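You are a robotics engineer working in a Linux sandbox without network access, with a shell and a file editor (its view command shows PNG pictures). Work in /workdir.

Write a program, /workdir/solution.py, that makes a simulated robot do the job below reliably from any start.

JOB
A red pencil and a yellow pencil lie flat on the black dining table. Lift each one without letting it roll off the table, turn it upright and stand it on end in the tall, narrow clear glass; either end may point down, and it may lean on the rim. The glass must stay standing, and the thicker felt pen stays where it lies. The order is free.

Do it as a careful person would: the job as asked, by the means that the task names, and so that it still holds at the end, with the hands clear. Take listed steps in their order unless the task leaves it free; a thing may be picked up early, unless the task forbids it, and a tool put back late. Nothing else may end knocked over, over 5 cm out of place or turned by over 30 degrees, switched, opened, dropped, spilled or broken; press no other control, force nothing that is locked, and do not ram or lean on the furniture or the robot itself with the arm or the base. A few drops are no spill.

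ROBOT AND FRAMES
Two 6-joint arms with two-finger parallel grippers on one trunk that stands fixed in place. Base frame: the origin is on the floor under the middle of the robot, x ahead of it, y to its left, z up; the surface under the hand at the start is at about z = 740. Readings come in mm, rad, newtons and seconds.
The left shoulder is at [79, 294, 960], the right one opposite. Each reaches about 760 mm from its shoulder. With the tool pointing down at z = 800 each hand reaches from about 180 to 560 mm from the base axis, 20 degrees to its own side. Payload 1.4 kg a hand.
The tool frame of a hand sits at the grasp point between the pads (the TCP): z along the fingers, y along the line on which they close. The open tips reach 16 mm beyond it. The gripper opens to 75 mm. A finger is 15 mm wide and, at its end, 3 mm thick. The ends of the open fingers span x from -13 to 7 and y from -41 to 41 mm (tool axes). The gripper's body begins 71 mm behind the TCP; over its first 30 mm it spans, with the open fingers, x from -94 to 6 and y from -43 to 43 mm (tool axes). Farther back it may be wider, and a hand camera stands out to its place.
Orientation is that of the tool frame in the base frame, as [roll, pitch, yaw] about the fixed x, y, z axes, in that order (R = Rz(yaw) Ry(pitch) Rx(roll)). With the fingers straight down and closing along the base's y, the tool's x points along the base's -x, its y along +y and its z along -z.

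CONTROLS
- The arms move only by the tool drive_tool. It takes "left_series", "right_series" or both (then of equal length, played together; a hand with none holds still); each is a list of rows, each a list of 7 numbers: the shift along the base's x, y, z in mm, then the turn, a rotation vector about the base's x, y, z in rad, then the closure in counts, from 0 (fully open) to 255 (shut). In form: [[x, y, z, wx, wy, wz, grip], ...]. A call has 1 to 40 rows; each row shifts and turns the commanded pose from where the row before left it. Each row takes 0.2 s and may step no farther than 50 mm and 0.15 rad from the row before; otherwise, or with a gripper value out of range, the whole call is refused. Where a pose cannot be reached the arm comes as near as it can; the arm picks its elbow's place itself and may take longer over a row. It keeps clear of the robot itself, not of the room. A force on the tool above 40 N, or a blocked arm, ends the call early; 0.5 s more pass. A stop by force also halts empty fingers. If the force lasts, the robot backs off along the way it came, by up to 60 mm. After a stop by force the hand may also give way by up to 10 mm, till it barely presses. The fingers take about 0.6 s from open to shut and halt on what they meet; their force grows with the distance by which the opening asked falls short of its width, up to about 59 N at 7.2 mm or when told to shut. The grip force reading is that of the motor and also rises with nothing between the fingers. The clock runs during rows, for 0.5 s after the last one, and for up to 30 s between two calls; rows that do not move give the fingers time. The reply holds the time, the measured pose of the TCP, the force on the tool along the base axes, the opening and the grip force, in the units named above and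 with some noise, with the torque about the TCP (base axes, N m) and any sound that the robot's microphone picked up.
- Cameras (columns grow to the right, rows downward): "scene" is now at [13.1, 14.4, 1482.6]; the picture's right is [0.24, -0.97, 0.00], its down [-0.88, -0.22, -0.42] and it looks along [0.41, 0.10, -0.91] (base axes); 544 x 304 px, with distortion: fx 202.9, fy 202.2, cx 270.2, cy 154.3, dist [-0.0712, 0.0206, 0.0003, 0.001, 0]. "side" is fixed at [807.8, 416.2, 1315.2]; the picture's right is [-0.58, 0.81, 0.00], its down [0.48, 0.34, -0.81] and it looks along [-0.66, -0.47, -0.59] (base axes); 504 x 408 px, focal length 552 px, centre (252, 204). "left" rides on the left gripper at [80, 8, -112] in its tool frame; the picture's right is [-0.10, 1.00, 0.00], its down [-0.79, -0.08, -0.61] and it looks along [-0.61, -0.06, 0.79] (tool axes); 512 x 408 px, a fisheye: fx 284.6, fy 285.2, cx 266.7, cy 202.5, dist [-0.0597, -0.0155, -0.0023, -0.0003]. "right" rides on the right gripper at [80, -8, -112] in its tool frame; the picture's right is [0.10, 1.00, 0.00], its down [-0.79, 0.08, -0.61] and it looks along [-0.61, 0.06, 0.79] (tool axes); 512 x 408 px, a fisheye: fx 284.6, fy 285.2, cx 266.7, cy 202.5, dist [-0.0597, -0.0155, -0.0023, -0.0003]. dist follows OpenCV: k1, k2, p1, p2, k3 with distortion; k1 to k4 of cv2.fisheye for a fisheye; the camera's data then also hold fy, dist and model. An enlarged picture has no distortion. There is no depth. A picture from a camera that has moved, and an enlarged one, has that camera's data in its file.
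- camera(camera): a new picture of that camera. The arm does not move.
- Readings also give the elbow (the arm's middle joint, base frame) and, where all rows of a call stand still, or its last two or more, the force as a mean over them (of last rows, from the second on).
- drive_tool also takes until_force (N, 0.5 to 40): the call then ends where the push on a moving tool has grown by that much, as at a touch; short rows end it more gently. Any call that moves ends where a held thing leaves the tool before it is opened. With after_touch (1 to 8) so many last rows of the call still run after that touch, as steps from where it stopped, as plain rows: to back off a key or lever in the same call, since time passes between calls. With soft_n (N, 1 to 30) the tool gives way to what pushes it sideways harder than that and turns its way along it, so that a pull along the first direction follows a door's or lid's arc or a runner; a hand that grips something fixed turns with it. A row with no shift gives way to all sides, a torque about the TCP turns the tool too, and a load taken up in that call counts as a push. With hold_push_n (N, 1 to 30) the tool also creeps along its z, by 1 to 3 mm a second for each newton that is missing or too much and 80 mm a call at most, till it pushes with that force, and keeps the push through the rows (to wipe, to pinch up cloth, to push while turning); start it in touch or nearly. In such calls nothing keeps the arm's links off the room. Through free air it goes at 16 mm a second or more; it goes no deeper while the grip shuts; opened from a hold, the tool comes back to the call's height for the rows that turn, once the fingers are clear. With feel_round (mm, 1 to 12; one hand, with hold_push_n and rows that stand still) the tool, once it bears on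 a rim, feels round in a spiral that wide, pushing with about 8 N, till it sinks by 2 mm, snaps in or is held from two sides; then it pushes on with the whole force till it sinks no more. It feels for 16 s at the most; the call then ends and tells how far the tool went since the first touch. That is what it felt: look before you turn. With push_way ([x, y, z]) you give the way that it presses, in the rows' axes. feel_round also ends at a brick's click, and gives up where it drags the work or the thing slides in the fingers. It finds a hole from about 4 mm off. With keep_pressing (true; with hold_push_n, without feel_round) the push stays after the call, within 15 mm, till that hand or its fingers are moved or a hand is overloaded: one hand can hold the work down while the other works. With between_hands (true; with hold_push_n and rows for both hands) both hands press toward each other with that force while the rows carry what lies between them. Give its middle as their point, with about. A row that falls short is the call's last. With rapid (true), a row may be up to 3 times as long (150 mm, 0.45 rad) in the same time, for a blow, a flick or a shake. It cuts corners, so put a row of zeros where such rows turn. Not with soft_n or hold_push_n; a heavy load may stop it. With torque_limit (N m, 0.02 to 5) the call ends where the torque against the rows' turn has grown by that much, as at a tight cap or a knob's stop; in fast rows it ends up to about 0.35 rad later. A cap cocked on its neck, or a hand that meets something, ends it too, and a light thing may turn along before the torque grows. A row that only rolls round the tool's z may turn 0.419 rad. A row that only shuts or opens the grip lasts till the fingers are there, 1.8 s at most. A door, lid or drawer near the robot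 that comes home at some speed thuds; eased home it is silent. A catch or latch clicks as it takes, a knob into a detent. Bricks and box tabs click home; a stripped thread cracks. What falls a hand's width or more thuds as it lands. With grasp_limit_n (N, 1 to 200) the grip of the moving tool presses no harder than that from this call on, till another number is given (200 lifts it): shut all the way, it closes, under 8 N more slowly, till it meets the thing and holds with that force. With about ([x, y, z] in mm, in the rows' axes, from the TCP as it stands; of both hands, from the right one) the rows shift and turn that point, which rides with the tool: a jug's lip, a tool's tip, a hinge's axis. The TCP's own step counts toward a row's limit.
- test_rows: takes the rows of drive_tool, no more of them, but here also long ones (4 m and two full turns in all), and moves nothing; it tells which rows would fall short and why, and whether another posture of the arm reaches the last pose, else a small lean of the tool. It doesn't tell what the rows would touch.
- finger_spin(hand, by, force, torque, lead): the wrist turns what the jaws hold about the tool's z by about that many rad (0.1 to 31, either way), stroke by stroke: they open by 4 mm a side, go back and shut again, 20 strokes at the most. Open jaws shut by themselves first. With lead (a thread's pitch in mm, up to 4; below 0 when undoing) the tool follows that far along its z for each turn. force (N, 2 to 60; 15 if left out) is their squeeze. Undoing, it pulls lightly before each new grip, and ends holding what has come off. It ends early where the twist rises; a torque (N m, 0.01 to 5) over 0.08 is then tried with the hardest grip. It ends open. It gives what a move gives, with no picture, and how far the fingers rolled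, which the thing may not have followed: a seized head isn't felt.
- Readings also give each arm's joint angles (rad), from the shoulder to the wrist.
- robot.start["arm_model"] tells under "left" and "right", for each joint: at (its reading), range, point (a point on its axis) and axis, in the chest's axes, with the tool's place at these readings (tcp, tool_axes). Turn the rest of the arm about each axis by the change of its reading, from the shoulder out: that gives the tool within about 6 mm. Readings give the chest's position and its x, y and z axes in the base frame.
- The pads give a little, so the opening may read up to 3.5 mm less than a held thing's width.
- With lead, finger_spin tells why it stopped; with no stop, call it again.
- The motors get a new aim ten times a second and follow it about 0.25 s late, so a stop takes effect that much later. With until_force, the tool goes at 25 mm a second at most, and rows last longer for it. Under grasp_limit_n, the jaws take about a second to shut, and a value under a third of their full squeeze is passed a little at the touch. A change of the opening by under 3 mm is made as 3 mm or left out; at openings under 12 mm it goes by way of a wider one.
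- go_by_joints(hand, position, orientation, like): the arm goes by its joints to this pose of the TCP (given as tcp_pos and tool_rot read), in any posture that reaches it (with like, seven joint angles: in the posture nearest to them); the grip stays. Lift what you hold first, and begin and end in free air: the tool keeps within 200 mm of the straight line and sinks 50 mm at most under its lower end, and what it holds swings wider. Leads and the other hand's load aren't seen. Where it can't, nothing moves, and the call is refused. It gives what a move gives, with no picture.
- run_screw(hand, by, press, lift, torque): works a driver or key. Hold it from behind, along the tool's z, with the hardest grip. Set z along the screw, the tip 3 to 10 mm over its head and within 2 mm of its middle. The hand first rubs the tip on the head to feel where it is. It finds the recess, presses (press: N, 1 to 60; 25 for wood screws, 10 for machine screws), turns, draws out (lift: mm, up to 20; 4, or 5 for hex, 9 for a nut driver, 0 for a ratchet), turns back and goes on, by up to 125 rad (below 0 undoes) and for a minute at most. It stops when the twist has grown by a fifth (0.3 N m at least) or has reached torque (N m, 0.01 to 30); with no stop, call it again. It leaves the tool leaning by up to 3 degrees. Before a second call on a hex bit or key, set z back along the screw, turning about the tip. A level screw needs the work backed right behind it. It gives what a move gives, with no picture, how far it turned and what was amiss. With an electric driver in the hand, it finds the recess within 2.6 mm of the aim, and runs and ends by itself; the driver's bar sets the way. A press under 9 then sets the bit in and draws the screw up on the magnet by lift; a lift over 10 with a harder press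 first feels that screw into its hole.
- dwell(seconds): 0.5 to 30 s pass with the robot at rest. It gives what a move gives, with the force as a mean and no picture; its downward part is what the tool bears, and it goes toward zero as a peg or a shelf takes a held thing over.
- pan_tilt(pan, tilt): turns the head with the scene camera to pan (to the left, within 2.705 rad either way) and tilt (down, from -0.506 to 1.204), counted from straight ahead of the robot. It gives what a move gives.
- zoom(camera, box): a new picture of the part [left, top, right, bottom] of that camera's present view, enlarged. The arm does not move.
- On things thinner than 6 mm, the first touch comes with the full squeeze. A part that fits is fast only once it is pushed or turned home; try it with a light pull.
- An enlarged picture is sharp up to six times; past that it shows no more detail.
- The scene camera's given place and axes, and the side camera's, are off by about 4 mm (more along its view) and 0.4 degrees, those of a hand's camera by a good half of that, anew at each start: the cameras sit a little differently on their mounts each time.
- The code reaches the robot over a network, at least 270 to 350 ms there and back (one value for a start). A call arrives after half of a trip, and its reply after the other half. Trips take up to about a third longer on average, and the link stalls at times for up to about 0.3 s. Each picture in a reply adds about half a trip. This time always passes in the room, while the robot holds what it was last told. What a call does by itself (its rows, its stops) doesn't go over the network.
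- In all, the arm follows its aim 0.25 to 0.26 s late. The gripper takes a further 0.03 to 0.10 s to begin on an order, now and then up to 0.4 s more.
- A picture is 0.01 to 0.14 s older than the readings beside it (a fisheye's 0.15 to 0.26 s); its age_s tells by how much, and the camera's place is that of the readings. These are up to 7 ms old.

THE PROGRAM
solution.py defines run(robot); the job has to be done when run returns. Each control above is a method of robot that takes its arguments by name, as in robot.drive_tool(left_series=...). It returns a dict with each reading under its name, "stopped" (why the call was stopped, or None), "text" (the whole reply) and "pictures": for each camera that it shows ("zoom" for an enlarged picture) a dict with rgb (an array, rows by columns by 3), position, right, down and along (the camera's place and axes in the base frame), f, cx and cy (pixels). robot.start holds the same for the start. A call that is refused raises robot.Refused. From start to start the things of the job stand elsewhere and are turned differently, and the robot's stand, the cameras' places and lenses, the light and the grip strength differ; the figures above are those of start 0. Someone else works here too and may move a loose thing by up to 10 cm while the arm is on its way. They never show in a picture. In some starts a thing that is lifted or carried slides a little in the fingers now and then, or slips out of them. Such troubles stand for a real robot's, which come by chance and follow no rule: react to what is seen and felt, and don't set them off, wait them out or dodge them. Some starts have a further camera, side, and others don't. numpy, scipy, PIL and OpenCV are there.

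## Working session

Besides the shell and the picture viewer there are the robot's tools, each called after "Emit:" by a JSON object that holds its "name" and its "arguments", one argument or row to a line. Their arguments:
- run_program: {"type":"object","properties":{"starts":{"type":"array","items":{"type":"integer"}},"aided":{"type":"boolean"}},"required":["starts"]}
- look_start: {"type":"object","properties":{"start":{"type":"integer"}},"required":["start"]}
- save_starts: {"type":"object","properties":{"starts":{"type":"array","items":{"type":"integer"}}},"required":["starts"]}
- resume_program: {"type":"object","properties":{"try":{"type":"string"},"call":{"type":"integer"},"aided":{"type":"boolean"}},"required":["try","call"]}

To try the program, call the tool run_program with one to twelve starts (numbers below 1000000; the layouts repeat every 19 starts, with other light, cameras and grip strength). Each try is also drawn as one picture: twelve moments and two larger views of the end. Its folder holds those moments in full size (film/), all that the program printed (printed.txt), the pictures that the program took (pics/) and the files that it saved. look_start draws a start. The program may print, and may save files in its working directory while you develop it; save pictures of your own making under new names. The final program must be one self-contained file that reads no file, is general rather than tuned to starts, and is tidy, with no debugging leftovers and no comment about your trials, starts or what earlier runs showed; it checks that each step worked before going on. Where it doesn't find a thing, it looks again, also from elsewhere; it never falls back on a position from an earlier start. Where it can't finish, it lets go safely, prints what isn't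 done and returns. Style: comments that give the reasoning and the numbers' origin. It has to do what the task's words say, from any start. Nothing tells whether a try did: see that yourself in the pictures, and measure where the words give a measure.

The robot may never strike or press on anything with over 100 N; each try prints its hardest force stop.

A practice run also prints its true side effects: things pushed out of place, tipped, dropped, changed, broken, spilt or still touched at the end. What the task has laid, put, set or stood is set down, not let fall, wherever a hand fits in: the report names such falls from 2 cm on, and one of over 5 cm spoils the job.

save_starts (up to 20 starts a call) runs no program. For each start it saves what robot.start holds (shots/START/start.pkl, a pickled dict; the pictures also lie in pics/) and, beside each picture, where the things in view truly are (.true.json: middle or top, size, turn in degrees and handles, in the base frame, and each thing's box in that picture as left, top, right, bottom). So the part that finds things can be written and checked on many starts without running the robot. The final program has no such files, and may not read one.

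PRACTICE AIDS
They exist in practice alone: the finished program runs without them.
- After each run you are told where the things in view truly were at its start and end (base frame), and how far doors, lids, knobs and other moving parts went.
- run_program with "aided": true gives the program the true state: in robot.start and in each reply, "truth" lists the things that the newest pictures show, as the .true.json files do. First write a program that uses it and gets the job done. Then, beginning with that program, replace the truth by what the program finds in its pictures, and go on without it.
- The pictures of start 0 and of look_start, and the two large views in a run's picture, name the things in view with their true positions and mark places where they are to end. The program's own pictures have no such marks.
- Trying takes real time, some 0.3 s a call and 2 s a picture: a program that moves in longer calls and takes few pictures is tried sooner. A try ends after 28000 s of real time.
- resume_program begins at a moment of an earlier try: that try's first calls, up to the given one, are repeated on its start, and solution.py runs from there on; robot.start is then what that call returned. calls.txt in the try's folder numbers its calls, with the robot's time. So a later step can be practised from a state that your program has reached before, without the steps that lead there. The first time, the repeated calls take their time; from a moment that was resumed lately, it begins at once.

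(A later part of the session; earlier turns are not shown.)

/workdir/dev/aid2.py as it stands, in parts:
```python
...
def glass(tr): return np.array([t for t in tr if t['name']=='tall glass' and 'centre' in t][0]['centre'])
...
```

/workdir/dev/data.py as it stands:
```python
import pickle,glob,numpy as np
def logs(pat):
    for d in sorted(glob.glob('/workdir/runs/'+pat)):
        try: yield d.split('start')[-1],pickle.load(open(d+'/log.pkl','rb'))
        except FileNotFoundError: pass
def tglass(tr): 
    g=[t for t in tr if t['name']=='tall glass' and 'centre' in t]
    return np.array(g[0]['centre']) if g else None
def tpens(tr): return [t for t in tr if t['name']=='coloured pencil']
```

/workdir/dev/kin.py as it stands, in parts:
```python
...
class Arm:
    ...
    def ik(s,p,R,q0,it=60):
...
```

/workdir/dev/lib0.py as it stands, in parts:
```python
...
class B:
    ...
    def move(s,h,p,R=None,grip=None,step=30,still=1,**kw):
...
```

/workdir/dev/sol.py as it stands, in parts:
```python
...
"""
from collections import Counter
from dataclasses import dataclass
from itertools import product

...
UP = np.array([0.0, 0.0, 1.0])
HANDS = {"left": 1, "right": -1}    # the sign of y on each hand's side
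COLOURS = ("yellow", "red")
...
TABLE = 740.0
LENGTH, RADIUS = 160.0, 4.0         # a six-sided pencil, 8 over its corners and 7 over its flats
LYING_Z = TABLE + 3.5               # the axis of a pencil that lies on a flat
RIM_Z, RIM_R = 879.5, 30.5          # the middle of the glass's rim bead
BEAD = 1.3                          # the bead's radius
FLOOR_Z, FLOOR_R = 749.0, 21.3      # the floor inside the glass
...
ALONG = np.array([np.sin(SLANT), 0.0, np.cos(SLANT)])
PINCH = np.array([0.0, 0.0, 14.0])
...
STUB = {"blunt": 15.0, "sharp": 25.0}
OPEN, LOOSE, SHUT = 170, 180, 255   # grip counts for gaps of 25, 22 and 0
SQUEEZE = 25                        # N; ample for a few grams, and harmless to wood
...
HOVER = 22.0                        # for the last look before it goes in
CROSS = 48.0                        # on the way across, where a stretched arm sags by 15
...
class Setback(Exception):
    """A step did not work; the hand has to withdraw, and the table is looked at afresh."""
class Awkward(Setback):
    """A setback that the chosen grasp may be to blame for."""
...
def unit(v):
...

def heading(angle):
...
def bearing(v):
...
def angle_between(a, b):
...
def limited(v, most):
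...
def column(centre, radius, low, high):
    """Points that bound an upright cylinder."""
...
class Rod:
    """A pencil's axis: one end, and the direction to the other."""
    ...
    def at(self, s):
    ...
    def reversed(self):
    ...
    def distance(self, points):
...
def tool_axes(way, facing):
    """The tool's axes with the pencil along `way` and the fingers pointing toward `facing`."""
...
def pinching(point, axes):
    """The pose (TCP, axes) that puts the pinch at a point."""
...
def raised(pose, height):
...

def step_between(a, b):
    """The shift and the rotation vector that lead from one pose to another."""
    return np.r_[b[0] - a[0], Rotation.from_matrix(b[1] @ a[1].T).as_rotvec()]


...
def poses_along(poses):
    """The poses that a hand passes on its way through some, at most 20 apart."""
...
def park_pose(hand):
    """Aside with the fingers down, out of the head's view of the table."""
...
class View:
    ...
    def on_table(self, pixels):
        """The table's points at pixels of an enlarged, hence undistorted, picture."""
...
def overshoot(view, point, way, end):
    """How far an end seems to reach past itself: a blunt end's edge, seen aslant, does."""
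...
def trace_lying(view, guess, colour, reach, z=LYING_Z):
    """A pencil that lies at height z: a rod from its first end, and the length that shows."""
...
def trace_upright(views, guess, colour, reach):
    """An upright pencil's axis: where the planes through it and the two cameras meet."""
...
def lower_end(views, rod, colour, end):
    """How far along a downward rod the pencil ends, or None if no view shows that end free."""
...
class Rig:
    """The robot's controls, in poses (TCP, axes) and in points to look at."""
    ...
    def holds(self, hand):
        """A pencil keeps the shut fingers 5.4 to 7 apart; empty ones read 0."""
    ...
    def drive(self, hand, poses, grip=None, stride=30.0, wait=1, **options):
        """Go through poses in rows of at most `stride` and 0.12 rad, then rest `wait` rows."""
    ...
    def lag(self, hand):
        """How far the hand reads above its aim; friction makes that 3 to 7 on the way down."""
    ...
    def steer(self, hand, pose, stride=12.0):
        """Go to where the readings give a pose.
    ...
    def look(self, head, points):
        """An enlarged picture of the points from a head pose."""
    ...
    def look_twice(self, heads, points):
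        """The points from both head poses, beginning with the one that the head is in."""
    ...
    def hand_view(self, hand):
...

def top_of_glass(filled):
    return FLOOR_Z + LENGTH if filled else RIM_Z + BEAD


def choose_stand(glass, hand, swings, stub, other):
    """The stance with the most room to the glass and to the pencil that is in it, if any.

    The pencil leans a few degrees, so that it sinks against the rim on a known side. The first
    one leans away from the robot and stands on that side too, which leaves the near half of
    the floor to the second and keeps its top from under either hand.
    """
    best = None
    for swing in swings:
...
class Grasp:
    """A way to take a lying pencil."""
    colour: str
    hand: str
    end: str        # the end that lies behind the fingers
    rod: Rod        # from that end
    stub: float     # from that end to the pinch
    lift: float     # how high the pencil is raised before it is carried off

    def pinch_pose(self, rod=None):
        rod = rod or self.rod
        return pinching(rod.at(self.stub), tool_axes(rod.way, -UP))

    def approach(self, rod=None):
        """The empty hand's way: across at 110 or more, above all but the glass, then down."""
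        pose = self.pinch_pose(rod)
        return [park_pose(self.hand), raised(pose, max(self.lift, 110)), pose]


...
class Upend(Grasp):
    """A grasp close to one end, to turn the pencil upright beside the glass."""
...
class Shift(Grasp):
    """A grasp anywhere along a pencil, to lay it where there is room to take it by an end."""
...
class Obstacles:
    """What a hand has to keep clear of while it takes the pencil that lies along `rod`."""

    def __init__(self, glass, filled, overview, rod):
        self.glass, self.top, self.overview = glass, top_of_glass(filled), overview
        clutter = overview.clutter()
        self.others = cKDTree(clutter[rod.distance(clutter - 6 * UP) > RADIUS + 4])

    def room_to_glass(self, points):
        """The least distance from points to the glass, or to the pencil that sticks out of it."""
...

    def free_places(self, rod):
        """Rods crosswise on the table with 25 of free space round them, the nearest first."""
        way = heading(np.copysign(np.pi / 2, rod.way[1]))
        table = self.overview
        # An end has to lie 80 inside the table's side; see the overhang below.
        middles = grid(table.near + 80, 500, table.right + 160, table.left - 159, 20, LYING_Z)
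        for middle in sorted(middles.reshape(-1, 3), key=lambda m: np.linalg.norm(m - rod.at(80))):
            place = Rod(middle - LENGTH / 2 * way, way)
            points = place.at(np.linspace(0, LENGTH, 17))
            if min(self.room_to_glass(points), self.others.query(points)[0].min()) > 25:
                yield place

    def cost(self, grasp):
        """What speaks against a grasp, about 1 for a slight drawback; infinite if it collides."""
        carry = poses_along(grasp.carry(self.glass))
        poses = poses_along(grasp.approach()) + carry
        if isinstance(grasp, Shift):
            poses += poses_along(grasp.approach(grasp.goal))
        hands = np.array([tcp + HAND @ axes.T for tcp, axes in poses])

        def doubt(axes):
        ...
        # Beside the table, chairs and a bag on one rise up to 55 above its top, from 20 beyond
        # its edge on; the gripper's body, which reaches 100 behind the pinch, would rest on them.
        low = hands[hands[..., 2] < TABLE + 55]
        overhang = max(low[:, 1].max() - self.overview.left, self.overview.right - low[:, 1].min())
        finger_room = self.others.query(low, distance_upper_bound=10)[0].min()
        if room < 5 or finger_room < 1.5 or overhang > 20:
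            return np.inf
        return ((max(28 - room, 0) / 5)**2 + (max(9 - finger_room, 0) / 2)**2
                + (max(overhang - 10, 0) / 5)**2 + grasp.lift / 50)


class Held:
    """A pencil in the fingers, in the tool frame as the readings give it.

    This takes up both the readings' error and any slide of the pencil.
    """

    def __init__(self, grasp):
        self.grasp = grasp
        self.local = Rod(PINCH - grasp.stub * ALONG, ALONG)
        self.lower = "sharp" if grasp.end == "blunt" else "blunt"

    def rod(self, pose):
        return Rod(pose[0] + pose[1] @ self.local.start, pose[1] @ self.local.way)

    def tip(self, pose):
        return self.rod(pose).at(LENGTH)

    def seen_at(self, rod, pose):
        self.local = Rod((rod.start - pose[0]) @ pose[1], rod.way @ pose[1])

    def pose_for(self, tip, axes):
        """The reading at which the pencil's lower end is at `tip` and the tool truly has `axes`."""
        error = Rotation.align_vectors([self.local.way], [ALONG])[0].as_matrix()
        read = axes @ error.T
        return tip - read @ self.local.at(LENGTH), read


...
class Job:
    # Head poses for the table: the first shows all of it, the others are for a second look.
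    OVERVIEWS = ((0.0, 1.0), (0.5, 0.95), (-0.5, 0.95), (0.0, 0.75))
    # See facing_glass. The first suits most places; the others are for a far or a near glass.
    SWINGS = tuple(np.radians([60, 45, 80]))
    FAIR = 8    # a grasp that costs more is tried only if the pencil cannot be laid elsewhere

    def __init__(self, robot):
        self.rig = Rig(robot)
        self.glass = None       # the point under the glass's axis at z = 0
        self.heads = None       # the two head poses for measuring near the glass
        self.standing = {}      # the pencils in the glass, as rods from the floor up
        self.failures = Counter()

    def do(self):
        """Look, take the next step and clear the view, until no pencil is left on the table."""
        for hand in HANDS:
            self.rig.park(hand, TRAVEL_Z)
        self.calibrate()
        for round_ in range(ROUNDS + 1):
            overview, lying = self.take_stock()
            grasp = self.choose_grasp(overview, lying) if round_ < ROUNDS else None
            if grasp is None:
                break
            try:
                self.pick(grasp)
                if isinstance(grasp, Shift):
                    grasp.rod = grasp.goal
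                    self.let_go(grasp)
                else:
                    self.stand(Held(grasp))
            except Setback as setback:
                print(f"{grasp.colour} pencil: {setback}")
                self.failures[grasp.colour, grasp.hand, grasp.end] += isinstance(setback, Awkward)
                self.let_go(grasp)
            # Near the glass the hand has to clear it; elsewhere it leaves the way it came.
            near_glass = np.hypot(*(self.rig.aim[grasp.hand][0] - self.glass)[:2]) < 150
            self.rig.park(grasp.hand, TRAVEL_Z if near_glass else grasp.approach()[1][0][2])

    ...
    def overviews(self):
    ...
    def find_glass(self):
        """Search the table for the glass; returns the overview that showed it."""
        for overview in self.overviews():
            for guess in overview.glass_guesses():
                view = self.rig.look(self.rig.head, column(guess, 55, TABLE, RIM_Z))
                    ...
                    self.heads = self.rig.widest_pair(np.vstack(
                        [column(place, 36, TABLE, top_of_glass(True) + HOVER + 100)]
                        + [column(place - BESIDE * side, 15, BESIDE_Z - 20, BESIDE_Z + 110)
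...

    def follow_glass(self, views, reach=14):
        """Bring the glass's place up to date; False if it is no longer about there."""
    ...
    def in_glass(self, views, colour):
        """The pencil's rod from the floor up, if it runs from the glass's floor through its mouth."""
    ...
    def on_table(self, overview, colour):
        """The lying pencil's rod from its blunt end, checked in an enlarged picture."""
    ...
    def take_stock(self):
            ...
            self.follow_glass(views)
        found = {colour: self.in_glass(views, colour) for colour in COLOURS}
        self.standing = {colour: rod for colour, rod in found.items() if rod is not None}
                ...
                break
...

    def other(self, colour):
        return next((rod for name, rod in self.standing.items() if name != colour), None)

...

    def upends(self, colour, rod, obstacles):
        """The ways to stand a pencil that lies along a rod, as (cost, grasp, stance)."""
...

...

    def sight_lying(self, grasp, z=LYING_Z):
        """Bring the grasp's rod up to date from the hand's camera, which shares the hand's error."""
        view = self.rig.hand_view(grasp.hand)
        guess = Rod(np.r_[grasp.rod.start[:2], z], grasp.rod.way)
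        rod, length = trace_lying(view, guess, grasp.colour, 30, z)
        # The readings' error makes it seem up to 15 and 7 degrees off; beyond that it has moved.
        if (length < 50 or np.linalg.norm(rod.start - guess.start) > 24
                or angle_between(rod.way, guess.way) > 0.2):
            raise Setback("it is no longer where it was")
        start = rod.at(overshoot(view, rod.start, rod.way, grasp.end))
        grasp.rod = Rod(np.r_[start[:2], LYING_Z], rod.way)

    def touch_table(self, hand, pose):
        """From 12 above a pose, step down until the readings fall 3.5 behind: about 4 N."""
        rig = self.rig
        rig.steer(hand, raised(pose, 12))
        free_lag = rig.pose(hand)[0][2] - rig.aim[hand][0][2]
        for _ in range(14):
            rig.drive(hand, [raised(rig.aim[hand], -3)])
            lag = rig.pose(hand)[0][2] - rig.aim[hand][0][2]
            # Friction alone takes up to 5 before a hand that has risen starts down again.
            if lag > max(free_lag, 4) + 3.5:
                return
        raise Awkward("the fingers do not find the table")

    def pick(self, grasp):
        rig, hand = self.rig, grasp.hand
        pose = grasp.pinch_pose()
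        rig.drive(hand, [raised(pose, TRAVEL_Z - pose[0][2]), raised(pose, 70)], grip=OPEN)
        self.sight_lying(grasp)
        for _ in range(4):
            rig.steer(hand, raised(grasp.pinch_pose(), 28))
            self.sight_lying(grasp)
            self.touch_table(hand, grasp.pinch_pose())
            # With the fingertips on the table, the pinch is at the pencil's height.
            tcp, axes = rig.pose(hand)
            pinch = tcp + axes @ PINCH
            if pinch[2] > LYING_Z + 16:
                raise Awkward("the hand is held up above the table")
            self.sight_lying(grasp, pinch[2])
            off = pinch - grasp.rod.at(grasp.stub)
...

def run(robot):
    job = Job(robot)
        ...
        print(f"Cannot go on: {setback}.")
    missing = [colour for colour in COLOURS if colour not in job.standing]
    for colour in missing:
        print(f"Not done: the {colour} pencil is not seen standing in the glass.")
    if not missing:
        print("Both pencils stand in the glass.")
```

```bash
cd /workdir; python - <<'E'
p='/workdir/dev/sol.py'; s=open(p).read()
def sub(a,b,new):
    global s
    i=s.index(a); j=s.index(b,i) if b else len(s)
    s=s[:i]+new+s[j:]
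def rep(a,b):
    global s
    assert s.count(a)==1,(s.count(a),a)
    s=s.replace(a,b)
rep("from collections import Counter\n","")
rep("from itertools import product","from itertools import chain, islice, product")
rep('''def step_between(a, b):''','''def turned(pose, angle):
    return pose[0], Rotation.from_rotvec(angle * UP).as_matrix() @ pose[1]


def step_between(a, b):''')
rep('''    lift: float     # how high the pencil is raised before it is carried off
''','''    lift: float     # how high the pencil is raised before it is carried off
    lean: float     # of the fingers about the pencil, pointing away from the robot
''')
rep('''        return pinching(rod.at(self.stub), tool_axes(rod.way, -UP))''',
'''        return pinching(rod.at(self.stub), tool_axes(rod.way, np.array([self.lean, 0, -1])))''')
sub('    def free_places','    def cost(','''    def free_places(self, rod):
        """Rods crosswise on the table with 25 of free space round them, the nearest first.

        They lie as far out to a side as lets the hand take their outer end; see `cost`.
        """
        way = heading(np.copysign(np.pi / 2, rod.way[1]))
        sides = self.overview.right + LENGTH / 2 + 85, self.overview.left - LENGTH / 2 - 85
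        middles = np.array(list(product(np.arange(self.overview.near + 90, 510, 30), sides,
                                        [LYING_Z])))
        for middle in sorted(middles, key=lambda m: np.linalg.norm(m - rod.at(LENGTH / 2))):
            place = Rod(middle - LENGTH / 2 * way, way)
            points = place.at(np.linspace(0, LENGTH, 17))
            if min(self.room_to_glass(points), self.others.query(points)[0].min()) > 25:
                yield place

''')
rep('''                + (max(overhang - 10, 0) / 5)**2 + grasp.lift / 50)''','''                + (max(overhang - 10, 0) / 5)**2)''')
sub('    FAIR = 8','    def do(self)','''    # Over the felt pen, over the things beside the table, and over the glass.
    LIFTS = (40, 110, 190)
    LEANS = (0.0, 0.14)     # 8 degrees let the hand reach 35 farther
    FAIR = 8    # a grasp that costs more is tried only if the pencil cannot be laid elsewhere

    def __init__(self, robot):
        self.rig = Rig(robot)
        self.glass = None       # the point under the glass's axis at z = 0
        self.heads = None       # the two head poses for measuring near the glass
        self.standing = {}      # the pencils in the glass, as rods from the floor up
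        self.failed = []        # grasps that turned out awkward

''')
rep('''                self.failures[grasp.colour, grasp.hand, grasp.end] += isinstance(setback, Awkward)
''','''                if isinstance(setback, Awkward):
                    self.failed.append(grasp)
''')
rep('''                    self.let_go(grasp)
                else:''','''                    self.let_go(grasp)
                    self.failed.clear()
                else:''')
sub('        found = {colour: self.in_glass(views, colour)','    def other(','''        self.standing, lying, first = {}, {}, None
        self.note_standing(views)
        for overview in self.overviews():
            first = first or overview
            for colour in self.missing(lying):
                rod = self.on_table(overview, colour)
                if rod is not None:
                    lying[colour] = rod
            if self.missing(lying):
                # In the glass, one pencil may have hidden the other.
                view = self.rig.look(self.rig.head, column(self.glass, 50, TABLE, FLOOR_Z + LENGTH))
                self.note_standing([view, views[0]])
                self.note_standing([view, views[1]])
            if not self.missing(lying):
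                break
        return first, lying

    def note_standing(self, views):
        for colour in self.missing():
            rod = self.in_glass(views, colour)
            if rod is not None:
                self.standing[colour] = rod

    def missing(self, lying=()):
        return [colour for colour in COLOURS if colour not in self.standing and colour not in lying]

''')
sub('    def upends(self','    def sight_lying','''    def drawbacks(self, grasp):
        """What speaks against a grasp apart from obstacles, on the scale of Obstacles.cost."""
        reaches_across = HANDS[grasp.hand] * (grasp.rod.at(LENGTH / 2) - self.glass)[1] < 0
        failures = sum((old.colour, old.hand, old.end, old.rod.distance(grasp.rod.start) < 30)
                       == (grasp.colour, grasp.hand, grasp.end, True) for old in self.failed)
        return 3 * reaches_across + 4 * failures + grasp.lift / 50 + 15 * grasp.lean

    def stance(self, colour, hand, swing, stub):
        return choose_stand(self.glass, hand, [swing], stub, self.other(colour))

    def upends(self, colour, rod, obstacles):
        """The ways to stand a pencil that lies along a rod, each with its cost."""
        for hand, end, swing in product(HANDS, STUB, self.SWINGS):
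            stand = self.stance(colour, hand, swing, STUB[end])
            cramped = (8 - stand.score) / 2 + 3 * abs(swing - self.SWINGS[0])
            for lift, lean in product(self.LIFTS, self.LEANS):
                grasp = Upend(colour, hand, end, from_end(rod, end), STUB[end], lift, lean, swing)
                yield obstacles.cost(grasp) + self.drawbacks(grasp) + cramped, grasp

    def shifts(self, colour, rod, obstacles):
        """Ways to lay a pencil where a fair grasp gets at it, those to the nearest place first."""
        for goal in obstacles.free_places(rod):
            if any(map(self.in_reach, ranked(self.upends(colour, goal, obstacles), self.FAIR))):
                grasps = [Shift(colour, hand, end, from_end(rod, end), stub, lift, lean,
                                from_end(goal, end)) for hand, end, stub, lift, lean
                          in product(HANDS, STUB, (80, 110, 25), self.LIFTS, self.LEANS)]
                yield from ranked((obstacles.cost(grasp) + self.drawbacks(grasp), grasp)
                                  for grasp in grasps)

    def in_reach(self, grasp):
        """Whether the arm reaches the whole way, with some to spare for the readings' error."""
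        _, above, pose = grasp.approach()
        way = [above, turned(pose, 0.06), turned(pose, -0.06), *grasp.carry(self.glass)]
        if isinstance(grasp, Shift):
            way += grasp.approach(grasp.goal)[::-1]
        else:
            stand = self.stance(grasp.colour, grasp.hand, grasp.swing, grasp.stub)
            low = Held(grasp).pose_for(self.glass + stand.foot - 10 * UP, stand.axes)
            way += [raised(low, self.top() + CROSS + 25 - stand.foot[2]), low]
        return self.rig.reaches(grasp.hand, way)

    def choose_grasp(self, overview, lying):
        """The best grasp that stands a pencil, or else one that makes room for such a grasp."""
        cases = [(colour, rod, Obstacles(self.glass, self.top(), overview, rod))
                 for colour, rod in lying.items()]
        upends = [option for case in cases for option in self.upends(*case)]
        fair = ranked(upends, self.FAIR)
        grasps = chain(fair, *(self.shifts(*case) for case in cases), ranked(upends)[len(fair):])
        grasp = next(filter(self.in_reach, grasps), None)
        if grasp is None and lying:
            print("No hand gets at what still lies on the table with room to spare.")
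        return grasp

    # ------------------------------------------------------------------------------- picking

''')
rep('''    def other(self, colour):
''','''    def top(self):
        """The height of the glass, or of a pencil that sticks out of it."""
        return FLOOR_Z + LENGTH if self.standing else RIM_Z + BEAD

    def other(self, colour):
''')
sub('def top_of_glass','def choose_stand','')
rep("top_of_glass(True) + HOVER + 100","FLOOR_Z + LENGTH + HOVER + 100")
rep('''    def __init__(self, glass, filled, overview, rod):
        self.glass, self.top, self.overview = glass, top_of_glass(filled), overview''','''    def __init__(self, glass, top, overview, rod):
        self.glass, self.top, self.overview = glass, top, overview''')
rep('''class Held:''','''def from_end(rod, end):
    """A pencil's rod, which runs from its blunt end, as it runs from the given end."""
    return rod if end == "blunt" else rod.reversed()


def ranked(options, most=np.inf):
    """From pairs of cost and grasp, the grasps that cost less than `most`, the cheapest first."""
    return [grasp for cost, grasp in sorted(options, key=lambda pair: pair[0]) if cost < most]


def other_end(end):
    return "sharp" if end == "blunt" else "blunt"


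class Held:''')
rep('''        self.lower = "sharp" if grasp.end == "blunt" else "blunt"
''','''        self.measured = False
''')
rep('''rod.way @ pose[1])

''','''rod.way @ pose[1])
        self.measured = True

''')
sub('    def sight_lying','def run(robot)','''    def sight_lying(self, grasp, z=LYING_Z):
        """Bring the grasp's rod up to date from the hand's camera, which shares the hand's error."""
        view = self.rig.hand_view(grasp.hand)
        guess = Rod(np.r_[grasp.rod.start[:2], z], grasp.rod.way)
        rod, length = trace_lying(view, guess, grasp.colour, 30, z)
        if length < 40:
            raise Setback("it is no longer where it was")
        # Only one end shows: the one behind the fingers, unless that lies under the gripper.
        if grasp.stub < LENGTH / 4:
            start = rod.at(overshoot(view, rod.start, rod.way, grasp.end))
        else:
            length -= overshoot(view, rod.at(length), rod.way, other_end(grasp.end))
            start = rod.at(length - LENGTH)
        # The readings' error makes it seem up to 15 and 7 degrees off; beyond that it has moved.
        rod = Rod(np.r_[start[:2], LYING_Z], rod.way)
        if (np.linalg.norm(rod.at(grasp.stub) - grasp.rod.at(grasp.stub)) > 24
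                or angle_between(rod.way, guess.way) > 0.2):
            raise Setback("it is no longer where it was")
        grasp.rod = rod

    def touch_table(self, hand, pose):
        """Step down by 3 until the fingertips rest on the table, as they would at a pose."""
        rig = self.rig
        rig.steer(hand, raised(pose, 12))
        heights = []
        for _ in range(12):
            heights.append(rig.pose(hand)[0][2] - pose[0][2])
            # The readings put the table within 6 of its place. Two steps that make no headway
            # press with about 5 N, and the fingers would drag; most of that is taken back.
            if len(heights) > 2 and heights[-3] - heights[-1] < 2:
                if heights[-1] < 9:
                    rig.drive(hand, [raised(rig.aim[hand], 3)], wait=0)
                    return
                if len(heights) > 5 and heights[-6] - heights[-1] < 4:
                    break
            rig.drive(hand, [raised(rig.aim[hand], -3)])
        raise Awkward("the fingers do not get down to the table")

    def pick(self, grasp):
        """Take the pencil and carry it off, with looks at 70 and 28 and before the fingers shut."""
        rig, hand = self.rig, grasp.hand
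        _, above, pose = grasp.approach()
        rig.drive(hand, [above, raised(pose, 70)], grip=OPEN)
        self.sight_lying(grasp)
        for _ in range(4):
            rig.steer(hand, raised(grasp.pinch_pose(), 28))
            self.sight_lying(grasp)
            self.touch_table(hand, grasp.pinch_pose())
            # With the fingertips on the table, the pinch is at the pencil's height.
            tcp, axes = rig.pose(hand)
            pinch = tcp + axes @ PINCH
            self.sight_lying(grasp, pinch[2])
            off = pinch - grasp.rod.at(grasp.stub)
            # The open fingers leave 8 on each side of the pencil.
            if abs(off @ grasp.rod.way) < 2.5 and abs(np.cross(off, grasp.rod.way)[2]) < 5:
                break
            rig.drive(hand, [raised(rig.aim[hand], 60)])
        else:
            raise Awkward("the fingers do not come down beside it")
        rig.drive(hand, [], grip=SHUT, wait=5, grasp_limit_n=SQUEEZE)
        if not rig.holds(hand):
            raise Awkward("the fingers have missed it")
        grasp.stub += off @ grasp.rod.way
        carry = grasp.carry(self.glass)
        rig.drive(hand, carry[:1], stride=12)
        self.check_grip(hand)
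        rig.drive(hand, carry[1:], stride=20)
        self.check_grip(hand)

    def check_grip(self, hand):
        if not self.rig.holds(hand):
            raise Setback("it has slipped out of the fingers")

    def lay_down(self, grasp):
        """Take a held pencil back the way it came and lay it along the grasp's rod."""
        rig, hand = self.rig, grasp.hand
        aim, carry = rig.aim[hand], grasp.carry(self.glass)
        if np.hypot(*(aim[0] - self.glass)[:2]) < 70:
            # It may be in the glass: out upward first.
            height = self.top() + CROSS + LENGTH - grasp.stub
            rig.drive(hand, [raised(pose, height - pose[0][2]) for pose in (aim, carry[-1])],
                      stride=15)
        # The hand has got as far as the pose that is most like its own in slant and heading.
        last = np.argmin([np.linalg.norm(step_between(aim, pose)[3:]) for pose in carry])
        rig.drive(hand, carry[last::-1] + [raised(grasp.pinch_pose(), 28)], stride=15)
        self.touch_table(hand, grasp.pinch_pose())

    def let_go(self, grasp):
        """Open the fingers safely: a pencil that they still hold is laid down first."""
        rig, hand = self.rig, grasp.hand
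        for _ in range(3):
            try:
                if rig.holds(hand):
                    self.lay_down(grasp)
                rig.drive(hand, [], grip=OPEN, wait=3)
                return
            except Setback as setback:
                print(f"{hand} hand, letting go: {setback}")
        rig.drive(hand, [], grip=OPEN, wait=3)

    # ------------------------------------------------------------------------------ standing

    def sight_held(self, held, reach):
        """Look at the held pencil and the glass; returns the two views and the pencil's rod."""
        hand, colour = held.grasp.hand, held.grasp.colour
        guess = held.rod(self.rig.pose(hand))
        span = [column(point, reach / 2, point[2] - reach / 2, point[2])
                for point in guess.at(np.array([20, LENGTH]))]
        views = self.rig.look_twice(
            self.heads, np.vstack([column(self.glass, 40, TABLE, RIM_Z + 25), *span]))
        rod = trace_upright(views, guess, colour, reach)
        end = rod and lower_end(views, rod, colour, other_end(held.grasp.end))
        if end is not None:
            return views, Rod(rod.at(end - LENGTH), rod.way)
        return views, rod if held.measured else None

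    def hover(self, held):
        """Bring the pencil over its place in the glass, as two views confirm; returns the stance."""
        rig, hand, colour = self.rig, held.grasp.hand, held.grasp.colour
        swings = held.grasp.swing + np.radians([0, -12, 15, 30])
        stand = None
        for _ in range(6):
            views, rod = self.sight_held(held, 50)
            pose = rig.pose(hand)
            if rod is not None:
                held.seen_at(rod, pose)
            # The readings explain up to 7 degrees; with more, the fingers' own slant is unknown.
            if angle_between(held.local.way, ALONG) > np.radians(13):
                raise Setback("it has turned in the fingers")
            if not self.follow_glass(views):
                raise Setback("the glass is no longer where it was")
            if rod is None:
                # Something may hide it, or lie behind it in its own colour: show it higher up.
                rig.drive(hand, [raised(rig.aim[hand], 25)])
                self.check_grip(hand)
                stand = None
                continue
            for name in self.standing:
                self.standing[name] = self.in_glass(views, name) or self.standing[name]
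            arrived = stand is not None
            stand = choose_stand(self.glass, hand, swings, held.grasp.stub, self.other(colour))
            above = self.glass + np.r_[stand.foot[:2], self.top() + HOVER]
            target = held.pose_for(above, stand.axes)
            tip = held.tip(pose)
            # The mouth leaves at least 12 round the pencil, and the way down corrects the rest.
            if (arrived and np.linalg.norm((tip - above)[:2]) < 7
                    and np.linalg.norm(step_between(pose, target)[3:]) < 0.15):
                return stand
            up = raised(pose, max(self.top() + CROSS - tip[2], 0))
            rig.drive(hand, [up, raised(target, CROSS - HOVER)], stride=20)
            rig.steer(hand, target)
            self.check_grip(hand)
        raise Awkward("it cannot be lined up with the glass")

    def lower(self, held, stand, z):
        """Lower the pencil's end to within 2 of a height; False if something holds it up."""
        rig, hand = self.rig, held.grasp.hand
        for _ in range(10):
            top = held.tip(rig.pose(hand))[2]
            if top < z + 2:
                return True
            level = top + (z - top) / np.ceil((top - z) / 20)
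            rig.steer(hand, held.pose_for(self.glass + np.r_[stand.foot[:2], level], stand.axes),
                      stride=8)
            self.check_grip(hand)
            if rig.lag(hand) > 13:
                break
        return False

    def insert(self, held, stand):
        """Lower the pencil onto the floor of the glass, with two looks on the way."""
        rig, hand = self.rig, held.grasp.hand
        for z in (RIM_Z - 25, stand.foot[2] + 28):
            if not self.lower(held, stand, z):
                return False
            views, rod = self.sight_held(held, 20)
            self.follow_glass(views, reach=6)
            if rod is None:
                continue    # the other pencil may hide it; the last measure holds within 3
            guess = held.rod(rig.pose(hand))
            slide = (rod.at(LENGTH) - guess.at(LENGTH)) @ guess.way
            offs = {s: rod.at(s) - guess.at(s + slide) for s in (0, LENGTH)}
            if np.linalg.norm(offs[LENGTH]) > 10 or slide < -10:
                return False
            # Inside the glass one look is not trusted with more than 3 sideways.
            start, tip = (guess.at(s + slide) + limited(off, 3) for s, off in offs.items())
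            held.seen_at(Rod(tip, unit(start - tip)).reversed(), rig.pose(hand))
        # The last step is short, as the pencil may meet the floor a little early.
        self.lower(held, stand, stand.foot[2] + 10)
        self.lower(held, stand, stand.foot[2])
        return held.tip(rig.pose(hand))[2] < stand.foot[2] + 8

    def stand(self, held):
        rig, hand = self.rig, held.grasp.hand
        for _ in range(3):
            if self.insert(held, self.hover(held)):
                break
            rise = self.top() + CROSS - held.tip(rig.pose(hand))[2]
            rig.drive(hand, [raised(rig.aim[hand], rise)], stride=12)
        else:
            raise Awkward("it does not go down into the glass")
        # The pencil sinks against the rim, and the fingers leave it along their own length.
        rig.drive(hand, [], grip=LOOSE, wait=4)
        tcp, axes = rig.aim[hand]
        rig.drive(hand, [(tcp - 55 * axes[:, 2] + 15 * UP, axes)], stride=8)


''')
rep('''    missing = [colour for colour in COLOURS if colour not in job.standing]
    for colour in missing:''','''    for colour in job.missing():''')
rep("    if not missing:\n","    if not job.missing():\n")
rep("from itertools import chain, islice, product","from itertools import chain, product")
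open(p,'w').write(s)
E
python dev/t15.py | cut -c1-40 | head -5
cat > dev/mc.py <<'E'
"""Monte Carlo of the planner with a kinematic stand-in for test_rows."""
import sys,pickle,time; sys.path.insert(0,'/workdir/dev')
import numpy as np
from kin import Arm
import sol
from sol import *
np.set_printoptions(precision=0,suppress=True,linewidth=200)
start=pickle.load(open('/workdir/runs/009_start126/log.pkl','rb'))[0][2]
ARM={h:Arm(start,h) for h in HANDS}; Q0=np.array([0.003,0.047,0.0,1.695,1.395,1.567,-0.002])
class FRig:
    n=0
    def reaches(s,hand,poses):
        s.n+=1; q=Q0.copy()
        for p,R in poses_along([park_pose(hand),*poses]):
            q,e=ARM[hand].ik(p,R,q,15)
            if e>0.01: return False
        return True
class FOv:
    def __init__(s,x0,y0,rods):
        s.left,s.right,s.near=y0+161,y0-340-165,x0-150; s.rods=rods; s.pen=Rod(np.array([x0+170,y0-320+67,LYING_Z]),np.array([0,-1.,0]))
    def clutter(s):
        return np.vstack([r.at(np.arange(0,L,2.))+[dx,0,6] for r,L in [(r,160) for r in s.rods]+[(s.pen,135)] for dx in(-3,0,3)])
LAY=[(370,215,411,73),(470,115,513,-31),(420,165,488,17),(470,115,493,-31),(420,115,409,-28),(370,115,446,-27),(370,215,420,68),(420,165,465,24),(370,165,444,21),(420,115,478,-33),(470,165,512,19),(420,165,486,18),(420,215,567,72),(420,165,562,19),(420,165,432,21),(470,165,540,-5),(420,165,490,-5)]
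def desc(g): return 'None' if g is None else f"{type(g).__name__[0]}:{g.colour[0]}/{g.hand[0]}/{g.end[0]}/st{g.stub:.0f}/l{g.lift}/{g.lean}"+(f"/sw{np.degrees(g.swing):.0f}" if isinstance(g,Upend) else f"->{g.goal.at(80)[:2]}")
def play(lay,move=None):
    x0,y0,gx,gy=lay; j=Job.__new__(Job); j.rig=FRig(); j.glass=np.array([gx,gy,0.]); j.standing={}; j.failed=[]
    lying={c:Rod(np.array([x0,y+80,LYING_Z]),np.array([0,-1.,0])) for c,y in(('yellow',y0-340),('red',y0))}
    out=[]; t=time.time()
    for k in range(7):
        if not lying: break
        g=j.choose_grasp(FOv(x0,y0,list(lying.values())),lying)
        if g is not None and move and move[0]==g.colour:
            lying[g.colour]=move[1]; move=None; out.append('moved'); continue
        out.append(desc(g))
        if g is None: break
        if isinstance(g,Shift): lying[g.colour]=from_end(g.goal,g.end)
        else:
            st=j.stance(g.colour,g.hand,g.swing,g.stub); w=-st.axes@ALONG; f=j.glass+np.r_[st.foot[:2],FLOOR_Z]
            j.standing[g.colour]=Rod(f,unit(unit(w*[1,1,0])*(25-np.hypot(*st.foot[:2]))+130*UP)); del lying[g.colour]
    return ' '.join(out),j.rig.n,'%.0fs'%(time.time()-t)
if __name__=='__main__':
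    sol.print=lambda *a:None
    if sys.argv[1]=='nom':
        for lay in LAY: print(lay,*play(lay),flush=True)
    else:
        rng=np.random.default_rng(int(sys.argv[1]))
        for _ in range(int(sys.argv[2])):
            while True:
                lay=LAY[rng.integers(len(LAY))]; c=COLOURS[rng.integers(2)]; x0,y0,gx,gy=lay
                d=heading(rng.uniform(0,6.283))*rng.uniform(55,100); w=heading(np.radians(-90+rng.uniform(-15,15)))
                r=Rod(np.array([x0,y0-340*(c=='yellow'),LYING_Z])+d-80*w,w); o=FOv(x0,y0,[]); ys=r.at(np.array([0,160.]))[:,1]
                if r.distance(np.array([gx,gy,LYING_Z]))>30 and ys.max()<o.left+10 and ys.min()>o.right-10: break
            print(lay,c,d[:2],'%.0f'%(np.degrees(bearing(w))+90),*play(lay,(c,r)),flush=True)
E
OMP_NUM_THREADS=1 timeout 550 python dev/mc.py nom
```

```text
101 edges 161.0 -171.0 glass [26.  0.] [
102 edges 153.0 -167.0 glass [-7. -8.] [
103 edges 157.0 -163.0 glass [14. -1.] [
104 edges 155.0 -161.0 glass [ 4. -3.] [
105 edges 153.0 -165.0 glass [-6. -7.] [
(370, 215, 411, 73) U:r/l/b/st15/l40/0.0/sw60 U:y/r/s/st25/l40/0.0/sw60 2 2s
(470, 115, 513, -31) U:r/l/b/st15/l40/0.0/sw60 U:y/r/s/st25/l40/0.0/sw60 2 2s
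(420, 165, 488, 17) U:r/l/b/st15/l40/0.0/sw60 U:y/r/s/st25/l40/0.0/sw60 2 2s
(470, 115, 493, -31) U:r/l/b/st15/l40/0.0/sw60 U:y/r/s/st25/l40/0.0/sw60 2 2s
(420, 115, 409, -28) U:r/l/b/st15/l40/0.0/sw60 U:y/r/s/st25/l40/0.0/sw60 2 2s
(370, 115, 446, -27) U:r/l/b/st15/l40/0.0/sw60 U:y/r/s/st25/l40/0.0/sw60 2 2s
(370, 215, 420, 68) U:r/l/b/st15/l40/0.0/sw60 U:y/r/s/st25/l40/0.0/sw60 2 2s
(420, 165, 465, 24) U:r/l/b/st15/l40/0.0/sw60 U:y/r/s/st25/l40/0.0/sw60 2 2s
(370, 165, 444, 21) U:r/l/b/st15/l40/0.0/sw60 U:y/r/s/st25/l40/0.0/sw60 2 2s
(420, 115, 478, -33) U:r/l/b/st15/l40/0.0/sw60 U:y/r/s/st25/l40/0.0/sw60 2 2s
(470, 165, 512, 19) U:r/l/b/st15/l40/0.0/sw60 U:y/r/s/st25/l40/0.0/sw60 2 2s
(420, 165, 486, 18) U:r/l/b/st15/l40/0.0/sw60 U:y/r/s/st25/l40/0.0/sw60 2 2s
(420, 215, 567, 72) U:y/r/b/st15/l40/0.0/sw60 U:r/l/b/st15/l40/0.0/sw60 2 2s
(420, 165, 562, 19) U:y/r/b/st15/l40/0.0/sw60 U:r/l/b/st15/l40/0.0/sw60 2 2s
(420, 165, 432, 21) U:r/l/b/st15/l40/0.0/sw60 U:y/r/s/st25/l40/0.0/sw60 2 2s
(470, 165, 540, -5) U:r/l/b/st15/l40/0.0/sw60 U:y/r/s/st25/l40/0.0/sw60 2 2s
(420, 165, 490, -5) U:r/l/b/st15/l40/0.0/sw60 U:y/r/s/st25/l40/0.0/sw60 2 2s
```

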